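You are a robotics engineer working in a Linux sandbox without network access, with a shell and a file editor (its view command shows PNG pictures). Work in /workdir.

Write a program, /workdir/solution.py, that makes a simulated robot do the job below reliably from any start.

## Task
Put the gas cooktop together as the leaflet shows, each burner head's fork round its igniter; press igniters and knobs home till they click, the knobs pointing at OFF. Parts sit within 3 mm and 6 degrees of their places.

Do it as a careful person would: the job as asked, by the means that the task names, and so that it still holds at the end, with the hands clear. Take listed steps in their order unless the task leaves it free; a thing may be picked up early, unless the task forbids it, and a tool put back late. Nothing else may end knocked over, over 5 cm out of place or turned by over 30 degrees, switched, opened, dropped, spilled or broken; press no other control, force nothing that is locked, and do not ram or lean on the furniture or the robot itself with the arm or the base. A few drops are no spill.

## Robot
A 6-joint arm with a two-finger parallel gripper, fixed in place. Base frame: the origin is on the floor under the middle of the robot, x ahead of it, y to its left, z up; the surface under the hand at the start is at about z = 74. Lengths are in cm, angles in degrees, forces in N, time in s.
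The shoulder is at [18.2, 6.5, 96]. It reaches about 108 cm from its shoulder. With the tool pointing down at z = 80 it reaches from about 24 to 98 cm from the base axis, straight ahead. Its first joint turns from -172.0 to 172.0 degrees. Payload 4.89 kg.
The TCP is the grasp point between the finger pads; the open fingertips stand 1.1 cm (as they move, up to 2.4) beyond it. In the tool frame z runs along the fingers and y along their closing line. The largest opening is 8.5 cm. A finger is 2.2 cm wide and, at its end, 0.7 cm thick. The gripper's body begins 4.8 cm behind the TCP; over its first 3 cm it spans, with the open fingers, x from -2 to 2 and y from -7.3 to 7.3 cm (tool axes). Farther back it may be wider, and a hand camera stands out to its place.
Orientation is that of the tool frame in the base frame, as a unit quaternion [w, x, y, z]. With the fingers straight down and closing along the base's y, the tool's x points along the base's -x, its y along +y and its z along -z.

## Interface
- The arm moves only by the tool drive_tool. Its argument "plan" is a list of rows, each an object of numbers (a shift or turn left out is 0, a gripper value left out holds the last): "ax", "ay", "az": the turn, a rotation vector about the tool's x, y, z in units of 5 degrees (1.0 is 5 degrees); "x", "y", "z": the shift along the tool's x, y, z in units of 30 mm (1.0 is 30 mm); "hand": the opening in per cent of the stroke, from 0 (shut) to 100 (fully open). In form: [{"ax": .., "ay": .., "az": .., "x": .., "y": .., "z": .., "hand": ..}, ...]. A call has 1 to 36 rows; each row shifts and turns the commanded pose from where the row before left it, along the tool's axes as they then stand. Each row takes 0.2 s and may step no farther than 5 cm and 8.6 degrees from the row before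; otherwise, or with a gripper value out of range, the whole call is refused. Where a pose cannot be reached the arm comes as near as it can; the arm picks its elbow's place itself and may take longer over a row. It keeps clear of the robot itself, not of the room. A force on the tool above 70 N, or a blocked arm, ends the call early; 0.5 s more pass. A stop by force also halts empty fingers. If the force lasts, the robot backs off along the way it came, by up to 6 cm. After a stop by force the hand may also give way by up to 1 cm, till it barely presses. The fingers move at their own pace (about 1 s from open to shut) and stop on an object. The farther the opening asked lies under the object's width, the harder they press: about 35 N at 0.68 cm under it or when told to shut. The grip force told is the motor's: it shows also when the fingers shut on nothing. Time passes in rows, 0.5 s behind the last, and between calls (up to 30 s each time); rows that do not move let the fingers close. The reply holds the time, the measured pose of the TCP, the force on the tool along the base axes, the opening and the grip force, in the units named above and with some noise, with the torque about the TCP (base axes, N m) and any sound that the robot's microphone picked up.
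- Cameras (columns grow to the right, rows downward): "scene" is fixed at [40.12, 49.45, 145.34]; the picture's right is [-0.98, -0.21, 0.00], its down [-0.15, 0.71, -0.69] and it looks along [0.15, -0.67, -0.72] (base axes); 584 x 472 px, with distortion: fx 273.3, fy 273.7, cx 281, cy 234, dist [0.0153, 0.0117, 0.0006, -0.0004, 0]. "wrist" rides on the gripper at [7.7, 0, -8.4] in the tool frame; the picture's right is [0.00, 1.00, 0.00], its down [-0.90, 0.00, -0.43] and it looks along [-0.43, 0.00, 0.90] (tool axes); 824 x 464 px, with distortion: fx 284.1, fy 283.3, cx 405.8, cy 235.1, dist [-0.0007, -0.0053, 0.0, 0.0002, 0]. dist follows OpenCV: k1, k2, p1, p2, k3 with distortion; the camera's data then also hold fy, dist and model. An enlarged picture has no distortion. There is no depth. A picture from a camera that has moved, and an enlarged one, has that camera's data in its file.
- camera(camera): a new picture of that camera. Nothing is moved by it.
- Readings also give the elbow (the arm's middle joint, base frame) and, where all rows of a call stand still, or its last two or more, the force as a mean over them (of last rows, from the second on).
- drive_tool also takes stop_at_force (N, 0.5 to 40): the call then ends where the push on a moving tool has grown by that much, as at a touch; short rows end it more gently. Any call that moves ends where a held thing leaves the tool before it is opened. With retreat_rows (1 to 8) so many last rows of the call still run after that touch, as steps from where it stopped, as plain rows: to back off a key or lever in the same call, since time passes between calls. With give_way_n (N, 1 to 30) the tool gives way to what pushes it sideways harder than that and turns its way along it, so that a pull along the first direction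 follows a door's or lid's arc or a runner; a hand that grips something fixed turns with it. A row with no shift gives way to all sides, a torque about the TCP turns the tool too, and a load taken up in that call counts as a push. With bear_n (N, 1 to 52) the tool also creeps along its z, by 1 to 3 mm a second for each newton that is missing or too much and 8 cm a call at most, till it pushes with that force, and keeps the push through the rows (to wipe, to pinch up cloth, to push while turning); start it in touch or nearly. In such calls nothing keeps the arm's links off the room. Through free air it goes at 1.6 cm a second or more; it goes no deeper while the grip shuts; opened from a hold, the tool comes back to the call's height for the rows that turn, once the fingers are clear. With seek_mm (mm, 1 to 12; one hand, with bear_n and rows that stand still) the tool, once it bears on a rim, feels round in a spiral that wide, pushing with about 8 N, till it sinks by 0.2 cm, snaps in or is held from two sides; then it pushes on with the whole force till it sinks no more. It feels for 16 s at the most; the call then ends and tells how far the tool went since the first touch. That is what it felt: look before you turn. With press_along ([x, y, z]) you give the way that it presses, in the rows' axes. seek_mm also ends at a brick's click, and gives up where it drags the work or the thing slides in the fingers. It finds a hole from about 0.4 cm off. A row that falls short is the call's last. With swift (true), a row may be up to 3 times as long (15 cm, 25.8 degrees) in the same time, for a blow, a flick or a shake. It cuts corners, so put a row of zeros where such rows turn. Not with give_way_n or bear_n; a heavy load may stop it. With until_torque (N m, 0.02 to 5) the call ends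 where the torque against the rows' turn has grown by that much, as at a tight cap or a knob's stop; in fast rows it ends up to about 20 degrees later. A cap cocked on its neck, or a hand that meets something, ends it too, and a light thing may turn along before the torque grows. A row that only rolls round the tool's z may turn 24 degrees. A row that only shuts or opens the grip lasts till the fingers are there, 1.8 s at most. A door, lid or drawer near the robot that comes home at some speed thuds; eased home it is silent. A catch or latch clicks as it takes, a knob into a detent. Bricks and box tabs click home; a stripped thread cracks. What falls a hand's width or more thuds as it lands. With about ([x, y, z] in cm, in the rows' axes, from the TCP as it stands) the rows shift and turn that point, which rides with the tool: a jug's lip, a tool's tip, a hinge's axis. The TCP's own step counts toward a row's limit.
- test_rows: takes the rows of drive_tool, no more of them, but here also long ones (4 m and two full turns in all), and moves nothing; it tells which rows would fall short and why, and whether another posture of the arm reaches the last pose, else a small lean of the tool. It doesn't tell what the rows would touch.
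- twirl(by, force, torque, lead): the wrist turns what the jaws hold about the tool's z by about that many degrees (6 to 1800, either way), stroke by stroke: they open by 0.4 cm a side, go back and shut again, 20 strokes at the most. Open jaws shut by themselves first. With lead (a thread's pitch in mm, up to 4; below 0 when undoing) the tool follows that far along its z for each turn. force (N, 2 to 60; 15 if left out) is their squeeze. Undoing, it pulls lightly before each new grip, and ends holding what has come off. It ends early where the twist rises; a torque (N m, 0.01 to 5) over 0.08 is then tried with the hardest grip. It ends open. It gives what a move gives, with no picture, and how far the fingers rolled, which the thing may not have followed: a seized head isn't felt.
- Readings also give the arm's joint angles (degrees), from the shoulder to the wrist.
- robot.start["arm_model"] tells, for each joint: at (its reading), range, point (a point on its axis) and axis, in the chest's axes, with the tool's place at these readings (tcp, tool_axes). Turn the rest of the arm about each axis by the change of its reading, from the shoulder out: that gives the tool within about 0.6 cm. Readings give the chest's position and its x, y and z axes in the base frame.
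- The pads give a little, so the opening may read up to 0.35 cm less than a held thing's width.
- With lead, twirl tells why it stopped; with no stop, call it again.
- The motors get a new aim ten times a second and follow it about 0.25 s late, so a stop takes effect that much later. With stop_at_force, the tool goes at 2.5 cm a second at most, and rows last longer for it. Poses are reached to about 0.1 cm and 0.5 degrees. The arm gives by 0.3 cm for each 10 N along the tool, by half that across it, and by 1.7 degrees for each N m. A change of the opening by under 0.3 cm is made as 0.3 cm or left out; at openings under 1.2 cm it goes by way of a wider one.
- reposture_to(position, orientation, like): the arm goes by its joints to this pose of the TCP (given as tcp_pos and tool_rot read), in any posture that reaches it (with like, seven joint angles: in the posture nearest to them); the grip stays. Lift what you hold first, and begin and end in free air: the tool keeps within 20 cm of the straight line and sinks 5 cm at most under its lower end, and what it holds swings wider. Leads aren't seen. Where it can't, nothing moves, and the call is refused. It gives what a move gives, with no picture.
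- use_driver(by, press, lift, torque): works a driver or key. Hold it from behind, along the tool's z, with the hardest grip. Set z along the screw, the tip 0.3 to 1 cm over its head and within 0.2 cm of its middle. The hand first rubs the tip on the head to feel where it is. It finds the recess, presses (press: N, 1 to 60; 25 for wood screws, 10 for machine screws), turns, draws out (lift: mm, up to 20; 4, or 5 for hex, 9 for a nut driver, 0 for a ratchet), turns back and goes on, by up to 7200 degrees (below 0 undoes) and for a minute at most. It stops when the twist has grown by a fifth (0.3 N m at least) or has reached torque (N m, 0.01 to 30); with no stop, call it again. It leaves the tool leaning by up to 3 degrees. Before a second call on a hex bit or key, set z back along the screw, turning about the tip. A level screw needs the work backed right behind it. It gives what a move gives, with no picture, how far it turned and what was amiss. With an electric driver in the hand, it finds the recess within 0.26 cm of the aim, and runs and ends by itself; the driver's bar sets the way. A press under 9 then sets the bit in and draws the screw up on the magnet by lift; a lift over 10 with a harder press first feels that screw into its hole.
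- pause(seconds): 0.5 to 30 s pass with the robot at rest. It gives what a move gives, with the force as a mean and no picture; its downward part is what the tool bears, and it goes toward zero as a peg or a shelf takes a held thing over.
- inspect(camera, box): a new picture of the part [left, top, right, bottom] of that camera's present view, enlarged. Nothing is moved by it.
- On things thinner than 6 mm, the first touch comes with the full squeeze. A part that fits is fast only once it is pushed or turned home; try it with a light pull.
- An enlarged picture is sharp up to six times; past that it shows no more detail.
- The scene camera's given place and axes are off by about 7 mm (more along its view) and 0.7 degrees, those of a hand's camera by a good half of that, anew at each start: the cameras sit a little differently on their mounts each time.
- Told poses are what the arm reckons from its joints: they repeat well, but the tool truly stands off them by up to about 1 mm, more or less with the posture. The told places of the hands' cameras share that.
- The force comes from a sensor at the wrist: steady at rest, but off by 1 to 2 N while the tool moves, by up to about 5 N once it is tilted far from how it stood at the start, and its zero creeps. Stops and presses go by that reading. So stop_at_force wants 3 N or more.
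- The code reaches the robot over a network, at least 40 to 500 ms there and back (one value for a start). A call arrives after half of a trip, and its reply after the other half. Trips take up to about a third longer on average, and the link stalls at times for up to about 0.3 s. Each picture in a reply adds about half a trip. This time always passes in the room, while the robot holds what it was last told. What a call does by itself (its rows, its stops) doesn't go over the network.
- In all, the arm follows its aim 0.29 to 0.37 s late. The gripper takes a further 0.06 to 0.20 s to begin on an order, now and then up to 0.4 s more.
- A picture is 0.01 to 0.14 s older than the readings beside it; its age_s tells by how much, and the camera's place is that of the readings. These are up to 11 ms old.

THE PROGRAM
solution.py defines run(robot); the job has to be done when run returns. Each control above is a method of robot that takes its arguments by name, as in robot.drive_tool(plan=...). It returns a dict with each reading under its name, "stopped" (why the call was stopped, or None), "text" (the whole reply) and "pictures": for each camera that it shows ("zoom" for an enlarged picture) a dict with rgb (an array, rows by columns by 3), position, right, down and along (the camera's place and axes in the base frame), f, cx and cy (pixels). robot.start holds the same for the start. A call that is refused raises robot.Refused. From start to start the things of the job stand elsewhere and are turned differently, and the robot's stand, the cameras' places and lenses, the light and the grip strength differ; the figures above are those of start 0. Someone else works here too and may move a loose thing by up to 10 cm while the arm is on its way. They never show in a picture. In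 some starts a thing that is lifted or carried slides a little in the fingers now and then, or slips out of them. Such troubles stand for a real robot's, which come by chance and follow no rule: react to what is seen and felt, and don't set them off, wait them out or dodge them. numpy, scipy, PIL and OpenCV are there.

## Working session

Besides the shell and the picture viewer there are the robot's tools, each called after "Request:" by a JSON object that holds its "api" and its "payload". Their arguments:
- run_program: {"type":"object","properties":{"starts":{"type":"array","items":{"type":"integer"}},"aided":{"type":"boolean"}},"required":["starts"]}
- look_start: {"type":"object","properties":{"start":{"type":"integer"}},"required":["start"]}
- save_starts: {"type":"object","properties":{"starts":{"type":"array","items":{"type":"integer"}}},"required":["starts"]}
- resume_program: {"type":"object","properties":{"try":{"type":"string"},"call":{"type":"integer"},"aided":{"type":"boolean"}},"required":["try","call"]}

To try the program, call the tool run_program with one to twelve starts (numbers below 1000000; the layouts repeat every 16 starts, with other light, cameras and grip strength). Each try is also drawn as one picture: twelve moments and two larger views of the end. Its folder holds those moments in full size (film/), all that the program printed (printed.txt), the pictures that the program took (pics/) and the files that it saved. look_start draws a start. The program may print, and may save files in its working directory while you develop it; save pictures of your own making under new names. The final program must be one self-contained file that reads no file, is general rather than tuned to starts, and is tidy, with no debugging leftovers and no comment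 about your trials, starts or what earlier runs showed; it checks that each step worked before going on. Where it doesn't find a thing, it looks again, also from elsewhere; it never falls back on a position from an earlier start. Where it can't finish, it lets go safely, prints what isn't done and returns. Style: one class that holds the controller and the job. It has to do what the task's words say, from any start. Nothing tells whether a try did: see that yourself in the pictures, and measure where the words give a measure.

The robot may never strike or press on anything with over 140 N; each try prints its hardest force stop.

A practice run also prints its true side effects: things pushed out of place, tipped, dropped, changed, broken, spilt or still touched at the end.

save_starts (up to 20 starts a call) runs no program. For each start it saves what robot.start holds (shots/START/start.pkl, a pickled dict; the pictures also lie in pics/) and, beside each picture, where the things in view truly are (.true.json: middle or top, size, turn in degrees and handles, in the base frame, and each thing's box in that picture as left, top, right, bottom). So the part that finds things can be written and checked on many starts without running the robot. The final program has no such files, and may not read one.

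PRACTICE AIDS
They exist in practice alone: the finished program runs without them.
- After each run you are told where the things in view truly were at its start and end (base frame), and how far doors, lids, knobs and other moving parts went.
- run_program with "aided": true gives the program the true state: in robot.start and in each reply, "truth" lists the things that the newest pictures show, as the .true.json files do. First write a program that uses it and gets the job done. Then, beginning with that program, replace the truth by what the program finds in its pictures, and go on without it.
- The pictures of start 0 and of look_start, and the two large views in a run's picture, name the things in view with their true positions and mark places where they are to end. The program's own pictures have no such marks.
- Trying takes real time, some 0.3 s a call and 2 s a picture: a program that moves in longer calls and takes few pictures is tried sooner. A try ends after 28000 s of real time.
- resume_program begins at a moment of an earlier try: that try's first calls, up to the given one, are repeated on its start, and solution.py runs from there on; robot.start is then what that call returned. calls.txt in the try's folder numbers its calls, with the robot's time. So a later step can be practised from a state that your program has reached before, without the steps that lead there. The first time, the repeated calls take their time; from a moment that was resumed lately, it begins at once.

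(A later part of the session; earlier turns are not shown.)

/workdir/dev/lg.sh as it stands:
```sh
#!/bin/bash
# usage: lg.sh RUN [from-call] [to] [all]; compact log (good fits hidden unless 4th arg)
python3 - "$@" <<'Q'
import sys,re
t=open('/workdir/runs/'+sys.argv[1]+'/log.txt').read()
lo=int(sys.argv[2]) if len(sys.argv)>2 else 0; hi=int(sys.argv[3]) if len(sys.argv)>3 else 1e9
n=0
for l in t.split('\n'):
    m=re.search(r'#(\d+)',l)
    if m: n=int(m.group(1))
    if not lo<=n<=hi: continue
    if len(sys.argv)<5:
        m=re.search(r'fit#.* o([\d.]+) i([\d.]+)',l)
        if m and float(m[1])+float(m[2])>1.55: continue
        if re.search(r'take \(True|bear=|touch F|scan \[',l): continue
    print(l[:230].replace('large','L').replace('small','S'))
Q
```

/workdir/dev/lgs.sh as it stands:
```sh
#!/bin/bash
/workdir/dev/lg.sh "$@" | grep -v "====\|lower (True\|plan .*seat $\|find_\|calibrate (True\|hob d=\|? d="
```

Request:
{"api": "run_program", "payload": {"starts": [10,11,12,13]}}

```text
start 10: the program ran to its end; ended at 595 s after 340 calls; force stops 0; side effects: none; picture: runs/025_start10/film.png
truly, at the start (base frame, cm): two-burner cooktop body middle [68.1, -18.9, 77.6], turned -136.0 degrees; large drip ring middle [83.0, 17.8, 74.6], turned -126.0 degrees; large burner head middle [98.2, -5.7, 75.0], turned 37.0 degrees; large flame cap middle [86.2, 2.8, 74.7], turned 30.0 degrees; pan support middle [109.3, 7.8, 76.7], turned -85.0 degrees; chrome bezel middle [65.7, 5.0, 74.4], turned 20.0 degrees; small drip ring middle [37.8, -43.1, 74.6], turned -34.0 degrees; small burner head middle [59.2, -42.0, 75.0], turned -10.0 degrees; small flame cap middle [47.3, -34.5, 74.7], turned 24.0 degrees; pan support middle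 [52.9, -58.4, 76.7], turned 141.0 degrees; chrome bezel middle [28.6, -33.6, 74.4], turned -91.0 degrees; gas knob middle [73.2, 9.4, 75.5], turned -162.0 degrees; white igniter middle [59.0, 2.5, 74.6], turned 127.0 degrees; gas knob middle [35.1, -26.5, 75.5], turned 154.0 degrees; white igniter middle [42.7, -14.6, 74.6], turned 114.0 degrees; igniter holder middle [54.2, -6.0, 74.8], turned -135.0 degrees
truly, at the end (base frame, cm): two-burner cooktop body middle [68.1, -18.9, 77.6], turned -136.0 degrees; large drip ring middle [76.6, -15.8, 79.6], turned -141.0 degrees; large burner head middle [76.5, -16.4, 81.0], turned -90.0 degrees; large flame cap middle [76.5, -15.7, 82.1], turned -1.0 degrees; pan support middle [76.5, -15.8, 81.7], turned -136.0 degrees; chrome bezel middle [68.1, -7.2, 79.4], turned 34.0 degrees; small drip ring middle [64.8, -27.3, 79.6], turned -3.0 degrees; small burner head middle [64.7, -27.9, 81.0], turned -91.0 degrees; small flame cap middle [64.8, -27.2, 82.1], turned 38.0 degrees; pan support middle [64.8, -27.3, 81.7], turned 134.0 degrees; chrome bezel middle [56.4, -18.6, 79.4], turned -46.0 degrees; gas knob middle [68.1, -7.2, 81.4], turned -135.0 degrees; white igniter middle [76.5, -19.6, 81.4], turned -104.0 degrees; gas knob middle [56.4, -18.7, 81.4], turned -136.0 degrees; white igniter middle [64.7, -30.5, 81.4], turned -134.0 degrees; igniter holder middle [54.2, -6.0, 74.8], turned -135.0 degrees
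truly, parts that move: red mailer right inner wall turns from 90 (shut) to 0 (open) degrees: 0 at the start, 0 to 0 on the way, 0 at the end

start 11: the program ran to its end; ended at 681 s after 410 calls; force stops 0; side effects: none; picture: runs/025_start11/film.png
truly, at the start (base frame, cm): two-burner cooktop body middle [69.7, -36.1, 77.6], turned -131.0 degrees; large drip ring middle [82.4, 4.2, 74.6], turned 42.0 degrees; large burner head middle [91.0, -23.5, 75.0], turned 19.0 degrees; large flame cap middle [64.1, -11.4, 74.7], turned -116.0 degrees; pan support middle [105.9, -15.2, 76.7], turned 25.0 degrees; chrome bezel middle [86.3, -10.6, 74.4], turned -118.0 degrees; small drip ring middle [28.3, -58.8, 74.6], turned 161.0 degrees; small burner head middle [61.6, -61.7, 75.0], turned 67.0 degrees; small flame cap middle [41.7, -36.7, 74.7], turned -54.0 degrees; pan support middle [49.6, -71.1, 76.7], turned 111.0 degrees; chrome bezel middle [52.1, -52.3, 74.4], turned -27.0 degrees; gas knob middle [72.9, -2.4, 75.5], turned -78.0 degrees; white igniter middle [53.6, -25.9, 74.6], turned -13.0 degrees; gas knob middle [47.9, -46.2, 75.5], turned -14.0 degrees; white igniter middle [49.0, -31.9, 74.6], turned -3.0 degrees
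truly, at the end (base frame, cm): two-burner cooktop body middle [69.7, -36.1, 77.6], turned -131.0 degrees; large drip ring middle [77.9, -32.4, 79.6], turned 18.0 degrees; large burner head middle [77.9, -33.0, 81.0], turned -86.0 degrees; large flame cap middle [77.9, -32.3, 82.1], turned -127.0 degrees; pan support middle [77.9, -32.3, 81.7], turned -41.0 degrees; chrome bezel middle [68.8, -24.5, 79.4], turned -129.0 degrees; small drip ring middle [67.1, -44.7, 79.6], turned -165.0 degrees; small burner head middle [67.2, -45.4, 81.0], turned -87.0 degrees; small flame cap middle [67.3, -44.7, 82.1], turned -34.0 degrees; pan support middle [67.2, -44.8, 81.7], turned 139.0 degrees; chrome bezel middle [58.1, -36.9, 79.4], turned 35.0 degrees; gas knob middle [68.7, -24.5, 81.4], turned -130.0 degrees; white igniter middle [67.4, -48.0, 81.4], turned 139.0 degrees; gas knob middle [58.0, -36.9, 81.4], turned -131.0 degrees; white igniter middle [78.1, -36.1, 81.4], turned -153.0 degrees; gas cooktop leaflet middle [88.5, -61.4, 87.3], turned -146.0 degrees

start 12: the program ran to its end; ended at 660 s after 345 calls; force stops 0; side effects: none; picture: runs/025_start12/film.png
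truly, at the start (base frame, cm): two-burner cooktop body middle [77.1, -21.8, 77.6], turned -135.0 degrees; large drip ring middle [97.2, 18.5, 74.6], turned -111.0 degrees; large burner head middle [87.0, -39.7, 75.0], turned 23.0 degrees; large flame cap middle [72.8, 1.0, 74.7], turned 135.0 degrees; pan support middle [102.8, -4.2, 76.7], turned 47.0 degrees; chrome bezel middle [90.3, 1.0, 74.4], turned -122.0 degrees; small drip ring middle [36.3, -49.0, 74.6], turned -10.0 degrees; small burner head middle [64.6, -53.0, 75.0], turned 48.0 degrees; small flame cap middle [44.3, -34.8, 74.7], turned -41.0 degrees; pan support middle [52.0, -58.1, 76.7], turned 45.0 degrees; chrome bezel middle [52.5, -31.5, 74.4], turned -55.0 degrees; gas knob middle [83.2, 12.5, 75.5], turned -89.0 degrees; white igniter middle [65.9, -0.6, 74.6], turned 61.0 degrees; gas knob middle [54.1, -19.4, 75.5], turned -140.0 degrees; white igniter middle [63.8, -5.9, 74.6], turned -112.0 degrees
truly, at the end (base frame, cm): two-burner cooktop body middle [77.1, -21.8, 77.6], turned -135.0 degrees; large drip ring middle [85.5, -18.7, 79.6], turned -126.0 degrees; large burner head middle [85.5, -19.4, 81.0], turned -90.0 degrees; large flame cap middle [85.5, -18.7, 82.1], turned 105.0 degrees; pan support middle [85.5, -18.6, 81.7], turned -45.0 degrees; chrome bezel middle [77.0, -10.1, 79.4], turned -121.0 degrees; small drip ring middle [73.9, -30.3, 79.6], turned 24.0 degrees; small burner head middle [73.8, -31.0, 81.0], turned -91.0 degrees; small flame cap middle [73.9, -30.3, 82.1], turned -26.0 degrees; pan support middle [73.9, -30.2, 81.7], turned 45.0 degrees; chrome bezel middle [65.4, -21.8, 79.4], turned -84.0 degrees; gas knob middle [77.0, -10.1, 81.4], turned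 -134.0 degrees; white igniter middle [85.5, -22.4, 81.4], turned -134.0 degrees; gas knob middle [65.4, -21.7, 81.4], turned -134.0 degrees; white igniter middle [73.9, -33.4, 81.4], turned -90.0 degrees; igniter holder middle [64.8, -9.5, 74.8], turned -135.0 degrees

start 13: the program ran to its end; ended at 598 s after 334 calls; force stops 0; side effects: none; picture: runs/025_start13/film.png
truly, at the start (base frame, cm): two-burner cooktop body middle [66.5, -26.2, 77.6], turned -135.0 degrees; large drip ring middle [84.0, 9.8, 74.6], turned 52.0 degrees; large burner head middle [94.0, -14.7, 75.0], turned -151.0 degrees; large flame cap middle [85.6, -10.7, 74.7], turned -43.0 degrees; pan support middle [111.1, -5.2, 76.7], turned -16.0 degrees; chrome bezel middle [73.0, 1.5, 74.4], turned 9.0 degrees; small drip ring middle [26.7, -46.6, 74.6], turned 112.0 degrees; small burner head middle [65.4, -65.4, 75.0], turned -165.0 degrees; small flame cap middle [41.2, -36.9, 74.7], turned 41.0 degrees; pan support middle [41.8, -60.0, 76.7], turned -134.0 degrees; chrome bezel middle [69.6, -48.5, 74.4], turned -65.0 degrees; gas knob middle [79.4, -3.0, 75.5], turned 149.0 degrees; white igniter middle [43.4, -21.1, 74.6], turned -74.0 degrees; gas knob middle [54.0, -53.4, 75.5], turned -21.0 degrees; white igniter middle [42.8, -28.0, 74.6], turned 16.0 degrees; igniter holder middle [54.2, -13.1, 74.8], turned -135.0 degrees
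truly, at the end (base frame, cm): two-burner cooktop body middle [66.5, -26.2, 77.6], turned -135.0 degrees; large drip ring middle [75.0, -23.1, 79.6], turned 23.0 degrees; large burner head middle [74.9, -23.7, 81.0], turned -90.0 degrees; large flame cap middle [74.8, -23.0, 82.1], turned -103.0 degrees; pan support middle [74.9, -23.0, 81.7], turned -45.0 degrees; chrome bezel middle [66.3, -14.5, 79.4], turned -36.0 degrees; small drip ring middle [63.3, -34.7, 79.6], turned 157.0 degrees; small burner head middle [63.3, -35.3, 81.0], turned -90.0 degrees; small flame cap middle [63.2, -34.6, 82.1], turned 56.0 degrees; pan support middle [63.3, -34.6, 81.7], turned -134.0 degrees; chrome bezel middle [54.8, -26.2, 79.4], turned -62.0 degrees; gas knob middle [66.4, -14.5, 81.4], turned -135.0 degrees; white igniter middle [63.3, -37.9, 81.4], turned -118.0 degrees; gas knob middle [54.8, -26.2, 81.4], turned -135.0 degrees; white igniter middle [74.9, -26.8, 81.4], turned -159.0 degrees; igniter holder middle [54.2, -13.1, 74.8], turned -135.0 degrees
```

```bash
cd /workdir; for s in 10 11 12 13; do echo == $s; cat runs/025_start$s/printed.txt | head -5; dev/lgs.sh 025_start$s | cut -c1-170 | head -45; done
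```

```text
== 10
   fit#20 bezel d=(-0.01 -0.02 0.00|0.0 0.0 0.0) o0.43 i0.31 s0.74 
   fit#20 S flame cap d=(0.06 -0.01 -0.00|0.0 0.0 0.0) o0.36 i0.36 s0.66 
   fit#21 S flame cap d=(0.04 0.03 0.04|0.0 0.0 0.0) o0.81 i0.55 s1.00 
   fit#25 bezel d=(-0.01 -0.04 -0.00|0.0 0.0 0.0) o0.46 i0.38 s1.00 
   fit#28 S flame cap d=(0.13 0.24 -0.00|0.0 0.0 0.0) o0.42 i0.49 s1.00 
   fit#29 S burner head d=(0.06 -0.09 0.02|0.0 0.0 2.1) o0.70 i0.49 s1.00 
#41 survey missing [] [26s]
   #99  stop:  F [-2.0, 2.1, 22.2] w 1.2 z 82.35 pop
#116 press_again igniter snap 
   fit#235 pan support d=(-0.03 0.01 0.04|-0.1 0.0 0.0) o0.91 i0.54 s0.82 
#326 port_turn 1.0 
#326 fork_turn 347.14285714285717 
#338 fork_turn None 
#338 review True 

== 11
   fit#26 S flame cap d=(0.04 0.01 0.03|0.0 0.0 0.0) o0.71 i0.38 s1.00 
   fit#30 S flame cap d=(-0.01 0.04 0.03|0.0 0.0 0.0) o0.93 i0.49 s1.00 
   fit#31 S burner head d=(0.03 -0.08 0.02|0.0 0.0 2.5) o0.70 i0.49 s1.00 
   fit#37 L burner head d=(0.01 0.23 -0.00|0.0 0.0 -3.4) o0.50 i0.39 s0.76 
#41 survey missing [] [24s]
#75 plan igniter at (2.4 -18.6 -4.42 tilt 90) cost inf  
#97 plan igniter at (2.4 -18.6 -4.42 tilt 90) cost inf  
#97 way_out ('(1.94 -19.09 -1.45|-42.1 175.0 0.0)', array([0.89, 0.45])) 
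#108 lose LOST igniter at (3.3 -18.1 -4.37 tilt 90) 
#108 roll_out True 
#110 attitudes ['(3.4 -18.1 -4.33 tilt 90)', '(3.2 -17.1 -5.94 tilt 100)'] 
#112 triangulate (1.86, 3.6, '(3.4 -18.1 -4.40 tilt 90)') 
#112 examine ('(3.4 -18.1 -4.40 tilt 90)', 'flat', '') [5s]
#112 search igniter missing [] [5s]
#148 lower (False, '(0.06 -0.09 0.67|-0.0 0.0 -0.2)', 'Fz', 4.8) 
   fit#152 L burner head d=(0.16 -0.03 0.18|-0.6 -1.7 0.8) o0.63 i0.52 s1.00 
#157 lower (False, '(0.04 -0.07 0.64|-0.0 0.1 -0.1)', 'Fz', 4.5) 
   fit#161 L burner head d=(-0.02 -0.02 0.06|1.2 -3.1 -0.3) o0.77 i0.59 s1.00 
#163 set_down False 
#168 lose LOST L burner head at (-23.6 7.5 -3.90 tilt 25) 
#168 put_back  
#170 attitudes ['(-23.4 7.6 -4.89 tilt 0)', '(-23.4 7.6 -4.90 tilt 0)'] [5s]
#172 triangulate (1.95, 10.0, '(-23.4 7.6 -4.95 tilt 0)') [4s]
#172 examine ('(-23.4 7.6 -5.00 tilt 0)', 'flat', '') [9s]
#172 search L burner head missing [] [9s]
#186 lower (False, '(0.02 -0.07 0.67|-0.2 -0.1 0.1)', 'Fz', 3.6) 
   fit#190 L burner head d=(0.21 -0.00 0.06|0.1 -4.6 -0.0) o0.82 i0.58 s1.00 
#195 lower (False, '(0.02 -0.06 0.72|-0.0 -0.3 -0.0)', 'Fz', 4.5) 
#222 lower (False, '(-0.01 -0.11 0.89|0.1 0.2 -0.0)', 'Fz', 0.3) 
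#230 lower (False, '(-0.02 -0.02 0.85|-0.1 -0.3 -0.3)', 'Fz', 4.5) 
   fit#234 S burner head d=(0.07 -0.04 0.09|-0.9 -2.2 -1.0) o0.82 i0.55 s1.00 
   fit#297 pan support d=(-0.01 0.00 0.03|0.0 0.0 -0.1) o0.92 i0.60 s0.97 
   fit#305 pan support d=(-0.01 -0.11 0.05|-0.1 -0.2 -0.1) o0.79 i0.64 s0.84 
   fit#312 pan support d=(-0.03 0.08 0.07|-0.0 0.1 -0.1) o0.87 i0.65 s0.97 
#400 fork_turn None 
#405 port_turn 1.1 
#405 fork_turn None 
#408 review True 

== 12
   fit#22 S flame cap d=(0.04 0.04 0.04|0.0 0.0 0.0) o0.75 i0.47 s1.00 
   fit#24 S flame cap d=(-0.07 0.09 -0.00|0.0 0.0 0.0) o0.38 i0.19 s1.00 
   fit#30 S flame cap d=(0.01 0.05 0.03|0.0 0.0 0.0) o0.99 i0.49 s1.00 
   fit#40 S burner head d=(0.01 -0.01 -0.00|0.0 0.0 0.1) o0.57 i0.25 s1.00 
#41 survey missing [] [20s]
   #66  stop: row 7: the held thing left the tool F [-0.6, 1.0, -0.1] w 0.0 z 82.58 
#66 travel False 
#69 lose LOST S drip ring at (42.0 -7.5 0.75 tilt 0) 
#69 set_down False 
#72 search S drip ring missing [] [3s]
#89 plan igniter at (-1.4 -20.6 -4.42 tilt 90) cost 5.0 w2.9 tilt 0->45 open 3.9 STAGE (30.3 -5.7 -4.40 tilt 90) [4s]
   fit#218 pan support d=(0.02 -0.09 0.05|0.0 0.0 0.0) o0.85 i0.68 s1.00 
   fit#226 pan support d=(-0.04 0.08 -0.18|0.5 2.2 -0.1) o0.60 i0.41 s0.88 
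   fit#227 pan support d=(0.07 0.03 -0.56|0.3 -1.3 0.2) o0.90 i0.55 s0.89 
   fit#227 pan support d=(-0.00 -0.00 -0.00|0.0 -0.0 -0.0) o0.89 i0.55 s0.89 
   fit#234 pan support d=(0.02 -0.03 0.03|0.2 0.1 -0.4) o0.85 i0.69 s0.99 
   fit#244 pan support d=(-0.01 -0.12 0.07|-0.1 -0.1 -0.1) o0.82 i0.68 s0.82 
   fit#251 pan support d=(0.05 -0.02 0.08|-0.1 0.0 0.5) o0.88 i0.62 s0.96 
#335 fork_turn None 
#341 fork_turn None 
#343 review True 

== 13
   fit#19 L flame cap d=(0.00 0.03 0.00|0.0 0.0 0.0) o0.25 i0.42 s1.00 
   fit#19 knob d=(-0.10 0.05 -0.00|0.0 0.0 2.5) o0.50 i0.23 s1.00 mark -0.02
   fit#19 S flame cap d=(0.08 -0.02 0.04|0.0 0.0 0.0) o0.76 i0.48 s1.00 
   fit#22 bezel d=(-0.01 -0.05 -0.01|0.0 0.0 0.0) o0.47 i0.45 s1.00 
   fit#26 S burner head d=(-0.06 0.09 0.02|0.0 0.0 3.6) o0.67 i0.49 s1.00 
   fit#29 S drip ring d=(0.05 0.03 0.01|0.0 0.0 0.0) o0.30 i0.31 s1.00 
   fit#40 S flame cap d=(0.01 -0.00 0.03|0.0 0.0 0.0) o0.76 i0.49 s1.00 
#41 survey missing [] [27s]
#98 plan igniter at (13.0 -19.7 -4.42 tilt 90) cost 2.8 w1.2 tilt 0->0 open 3.0 STAGE (14.0 -18.4 -4.40 tilt 90) 
#320 fork_turn None 
#329 fork_turn None 
#332 review True 
```

View /workdir/runs/025_start11/film.png

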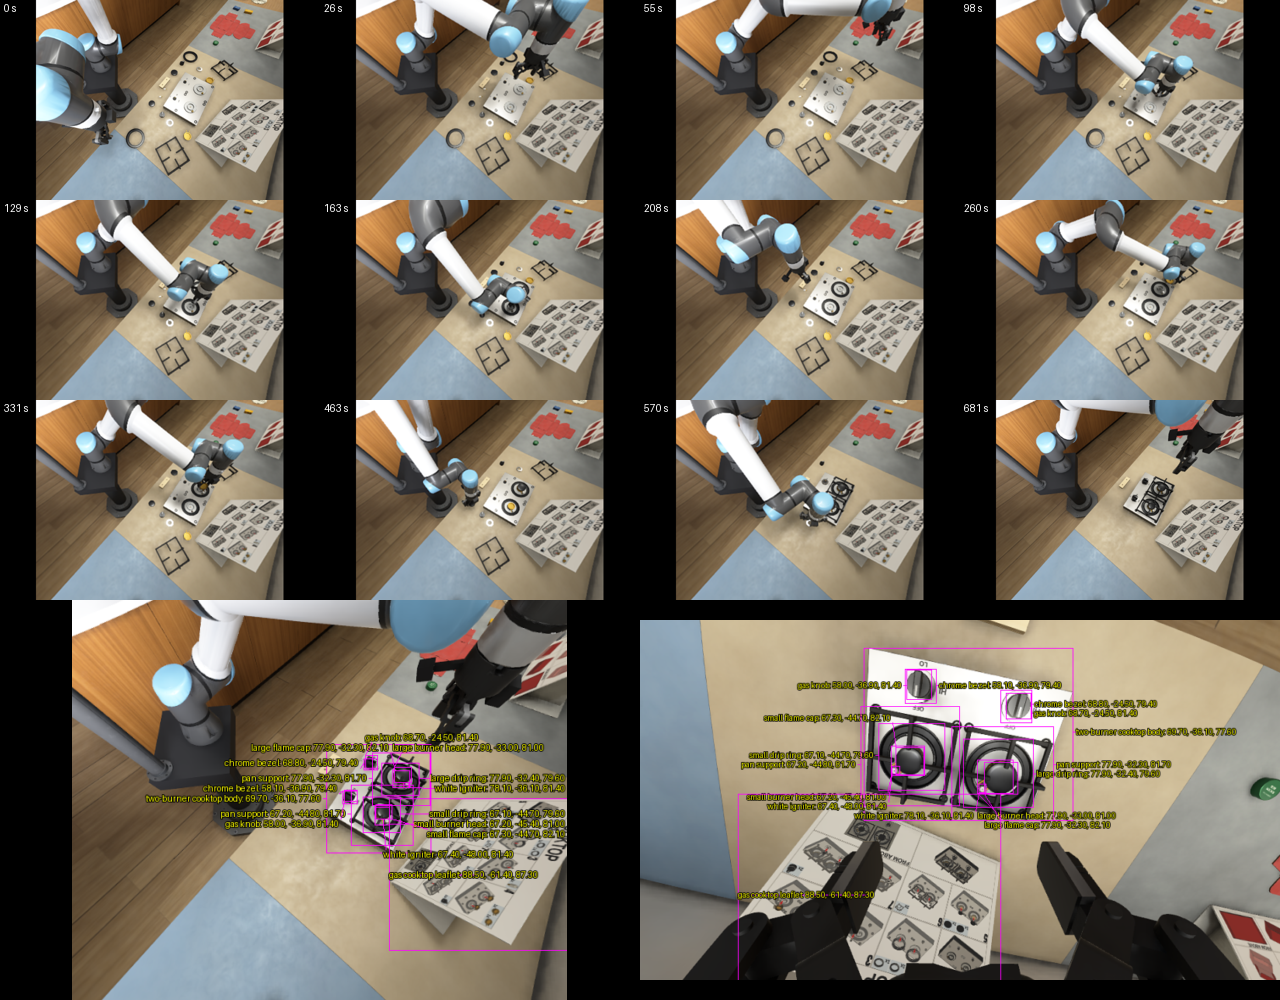

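```bash
cd /workdir; cat dev/lg.sh; dev/lg.sh 025_start11 1 20 all | cut -c1-170 | head -30;  dev/lg.sh 025_start11 125 250 all | cut -c1-170 | head -120
```

```text
#!/bin/bash
# usage: lg.sh RUN [from-call] [to] [all]; compact log (good fits hidden unless 4th arg)
python3 - "$@" <<'Q'
import sys,re
t=open('/workdir/runs/'+sys.argv[1]+'/log.txt').read()
lo=int(sys.argv[2]) if len(sys.argv)>2 else 0; hi=int(sys.argv[3]) if len(sys.argv)>3 else 1e9
n=0
for l in t.split('\n'):
    m=re.search(r'#(\d+)',l)
    if m: n=int(m.group(1))
    if not lo<=n<=hi: continue
    if len(sys.argv)<5:
        m=re.search(r'fit#.* o([\d.]+) i([\d.]+)',l)
        if m and float(m[1])+float(m[2])>1.55: continue
        if re.search(r'take \(True|bear=|touch F|scan \[',l): continue
    print(l[:230].replace('large','L').replace('small','S'))
Q
#3 find_hob True 
#5 find_leaflet ['(4.70 21.97 -5.00|-27.8 3.6 -14.6)'] 
#15 calibrate (True, '(69.91 -36.33 78.99|-0.0 -0.0 -130.6)', '(-0.20 0.02 0.06|-0.1 -0.4 -0.1)') 
   fit#16 ? d=(-0.14 -0.12 -0.03|0.0 -0.0 0.0) o0.88 i0.62 s1.00 
#16 find_fingers (-0.14 -0.12 -0.03|0.0 -0.0 0.0) 
#18 scan [(1.25, 'L drip ring'), (1.79, 'L flame cap'), (1.71, 'S flame cap'), (1.44, 'S flame cap'), (1.83, 'igniter'), (1.88, 'igniter'), (1.5, 'igniter'), (1.67, 'igni
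   fit#19 holder d=(0.03 -0.01 -0.02|0.0 0.0 -0.0) o1.00 i1.00 s1.00 
   fit#20 igniter d=(0.00 0.00 -0.00|-2.6 0.0 -0.0) o0.97 i0.95 s1.00 
   #125 stop=4 stop: row 7: touch F [-0.9, -0.2, 0.3] w 1.16 z 83.38 
   #126 bear=5 stop:  F [-1.0, 0.9, 4.5] w 1.16 z 83.38 
   #127 bear=8 seek=3 stop: row 8: it sank and bears again, or is held from two sides F [-0.9, 1.1, 0.2] w 1.16 z 82.6 
   #128 bear=14 stop:  F [-4.8, 4.0, 14.0] w 1.16 z 82.46 snap
#130 lower (True, '(0.10 -0.24 -0.05|-0.3 -0.1 0.2)', 'Fz', 6.4) 
   fit#134 igniter d=(0.04 0.02 0.13|0.3 0.1 -0.0) o0.99 i1.00 s1.00 
#134 advance ==== S igniter True open 10 t=248 cpu=39 
#134 plan L burner head at (-23.0 7.4 -4.98 tilt 0) cost 0.6 w5.8 tilt 0->0 open 7.6 seat 
   fit#136 L burner head d=(-0.02 -0.03 0.05|0.0 0.0 0.6) o1.00 i0.91 s1.00 
#141 take (True, 'w', 5.8) 
   fit#143 hob d=(0.03 -0.01 0.02|0.0 0.0 -0.0) o0.88 i0.77 s0.14 
   fit#144 L burner head d=(0.09 0.02 0.02|0.1 0.0 0.0) o1.00 i0.86 s1.00 
   #147 stop=4 stop: row 16: touch F [-1.5, -0.2, 0.6] w 5.8 z 83.54 
   #148 bear=5 stop:  F [-4.9, 0.8, 4.8] w 5.8 z 83.52 
#148 lower (False, '(0.06 -0.09 0.67|-0.0 0.0 -0.2)', 'Fz', 4.8) 
   fit#151 hob d=(0.03 0.01 0.03|0.0 0.0 -0.0) o0.89 i0.75 s0.14 
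   fit#152 L burner head d=(0.16 -0.03 0.18|-0.6 -1.7 0.8) o0.63 i0.52 s1.00 
   fit#153 L burner head d=(0.25 0.09 0.04|3.8 -11.5 1.0) o0.94 i0.91 s1.00 
   fit#153 L burner head d=(0.00 0.00 -0.00|0.1 -0.0 0.5) o0.94 i0.91 s1.00 
   #156 stop=4 stop: row 17: touch F [0.2, 0.7, -0.2] w 5.8 z 83.55 
   #157 bear=5 stop:  F [-2.3, -1.0, 4.5] w 5.8 z 83.5 
#157 lower (False, '(0.04 -0.07 0.64|-0.0 0.1 -0.1)', 'Fz', 4.5) 
   fit#160 hob d=(0.01 -0.01 0.03|0.0 0.0 -0.1) o0.99 i0.79 s0.18 
   fit#161 L burner head d=(-0.02 -0.02 0.06|1.2 -3.1 -0.3) o0.77 i0.59 s1.00 
   fit#162 L burner head d=(0.19 0.05 -0.08|2.4 -12.3 4.7) o0.97 i0.94 s1.00 
   fit#162 L burner head d=(0.01 -0.01 -0.00|-0.2 -0.2 0.0) o0.95 i0.93 s1.00 
#163 set_down False 
   #165 stop=6 stop: row 7: touch F [0.0, -0.5, 0.2] w 5.68 z 77.99 
#168 lose LOST L burner head at (-23.6 7.5 -3.90 tilt 25) 
#168 put_back  
#168 advance ==== L L burner head True open 10 t=302 cpu=41 
#170 attitudes ['(-23.4 7.6 -4.89 tilt 0)', '(-23.4 7.6 -4.90 tilt 0)'] [5s]
#172 triangulate (1.95, 10.0, '(-23.4 7.6 -4.95 tilt 0)') [4s]
#172 examine ('(-23.4 7.6 -5.00 tilt 0)', 'flat', '') [9s]
#172 search L burner head missing [] [9s]
#172 plan L burner head at (-23.4 7.6 -5.00 tilt 0) cost 0.6 w5.8 tilt 0->0 open 7.6 seat 
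   fit#174 L burner head d=(0.03 -0.04 0.06|0.0 0.0 0.5) o0.98 i0.92 s1.00 
#179 take (True, 'w', 5.8) 
   fit#181 hob d=(0.03 -0.01 0.04|0.0 0.0 -0.0) o0.98 i0.77 s0.17 
   fit#182 L burner head d=(0.06 -0.00 0.01|0.1 0.0 0.7) o0.97 i0.84 s1.00 
   #185 stop=4 stop: row 15: touch F [-0.4, -0.1, -0.8] w 5.8 z 83.55 
   #186 bear=5 stop:  F [-5.2, 1.1, 3.6] w 5.8 z 83.53 
#186 lower (False, '(0.02 -0.07 0.67|-0.2 -0.1 0.1)', 'Fz', 3.6) 
   fit#189 hob d=(0.04 -0.02 0.04|0.0 0.0 -0.0) o0.90 i0.78 s0.18 
   fit#190 L burner head d=(0.21 -0.00 0.06|0.1 -4.6 -0.0) o0.82 i0.58 s1.00 
   fit#191 L burner head d=(0.25 -0.00 0.03|-0.0 -10.6 0.4) o0.96 i0.87 s1.00 
   fit#191 L burner head d=(0.00 0.00 -0.00|-0.0 -0.0 0.4) o0.96 i0.87 s1.00 
   #194 stop=4 stop: row 16: touch F [-0.5, 0.7, 0.0] w 5.8 z 83.6 
   #195 bear=5 stop:  F [-4.8, -0.5, 4.5] w 5.8 z 83.59 
#195 lower (False, '(0.02 -0.06 0.72|-0.0 -0.3 -0.0)', 'Fz', 4.5) 
   fit#198 hob d=(0.02 -0.00 0.03|0.0 0.0 -0.1) o0.99 i0.82 s0.19 
   fit#199 L burner head d=(0.12 -0.00 0.03|-0.1 -5.6 0.1) o0.94 i0.91 s1.00 
   #202 stop=4 stop: row 15: touch F [-1.1, 0.1, -1.3] w 5.8 z 83.48 
   #203 bear=5 stop:  F [-5.1, 1.2, 2.0] w 5.8 z 83.36 
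   #204 bear=8 seek=3 stop: row 8: it sank and bears again, or is held from two sides F [-0.4, 0.7, 0.9] w 5.8 z 82.8 
#204 lower (True, '(-0.05 -0.19 -0.01|0.5 0.8 -0.0)', 'Fz', 0.9) 
   fit#208 L burner head d=(-0.07 -0.01 0.01|0.1 -0.2 0.1) o0.91 i0.97 s1.00 
#208 advance ==== L L burner head True open 9 t=368 cpu=52 
#208 plan S burner head at (25.2 10.7 -4.97 tilt 0) cost 0.8 w4.8 tilt 0->0 open 6.6 seat 
   fit#210 S burner head d=(-0.01 0.07 0.03|0.0 0.0 0.1) o0.99 i0.94 s1.00 
#215 take (True, 'w', 4.76) 
   fit#217 hob d=(0.02 -0.04 0.03|0.0 0.0 -0.1) o0.79 i0.80 s0.25 
   fit#218 S burner head d=(0.08 -0.04 0.01|-0.1 0.0 -0.2) o0.98 i0.85 s1.00 
   #221 stop=4 stop: row 8: touch F [-0.7, -0.1, -0.7] w 4.76 z 84.48 
   #222 bear=5 stop:  F [-3.7, 0.7, 0.3] w 4.76 z 83.87 
#222 lower (False, '(-0.01 -0.11 0.89|0.1 0.2 -0.0)', 'Fz', 0.3) 
   fit#225 hob d=(0.02 -0.04 0.04|0.0 0.0 -0.1) o0.62 i0.82 s0.24 
   fit#226 S burner head d=(0.09 -0.06 0.02|-2.9 -4.6 -0.5) o1.00 i0.86 s1.00 
   #229 stop=4 stop: row 15: touch F [-0.3, 0.7, 0.4] w 4.76 z 83.91 
   #230 bear=5 stop:  F [-4.4, 1.9, 4.5] w 4.76 z 83.82 
#230 lower (False, '(-0.02 -0.02 0.85|-0.1 -0.3 -0.3)', 'Fz', 4.5) 
   fit#233 hob d=(0.03 -0.04 0.02|0.0 0.0 -0.1) o0.84 i0.83 s0.23 
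   fit#234 S burner head d=(0.07 -0.04 0.09|-0.9 -2.2 -1.0) o0.82 i0.55 s1.00 
   fit#235 S burner head d=(0.21 -0.14 0.04|-5.8 -9.4 -0.7) o0.99 i0.91 s1.00 
   fit#235 S burner head d=(0.00 -0.00 -0.00|-0.1 -0.0 0.0) o0.99 i0.91 s1.00 
   #238 stop=4 stop: row 8: touch F [0.1, 1.0, 0.5] w 4.76 z 84.44 
   #239 bear=5 stop:  F [1.2, 1.4, 3.6] w 4.76 z 84.37 
   #240 bear=8 seek=3 stop: row 8: it sank and bears again, or is held from two sides F [-1.4, 0.4, 0.3] w 4.76 z 82.92 
#240 lower (True, '(-0.21 -0.15 0.02|0.4 2.8 -1.7)', 'Fz', 0.3) 
   fit#244 S burner head d=(-0.04 0.07 0.02|-0.1 -0.2 -2.2) o0.98 i1.00 s1.00 
#244 advance ==== S S burner head True open 8 t=425 cpu=54 
#244 plan L flame cap at (-15.3 -20.5 -4.99 tilt 0) cost 0.5 w5.8 tilt 0->0 open 7.6 seat 
   fit#246 L flame cap d=(0.02 -0.02 0.02|0.0 0.0 0.0) o0.91 i0.91 s1.00 
```

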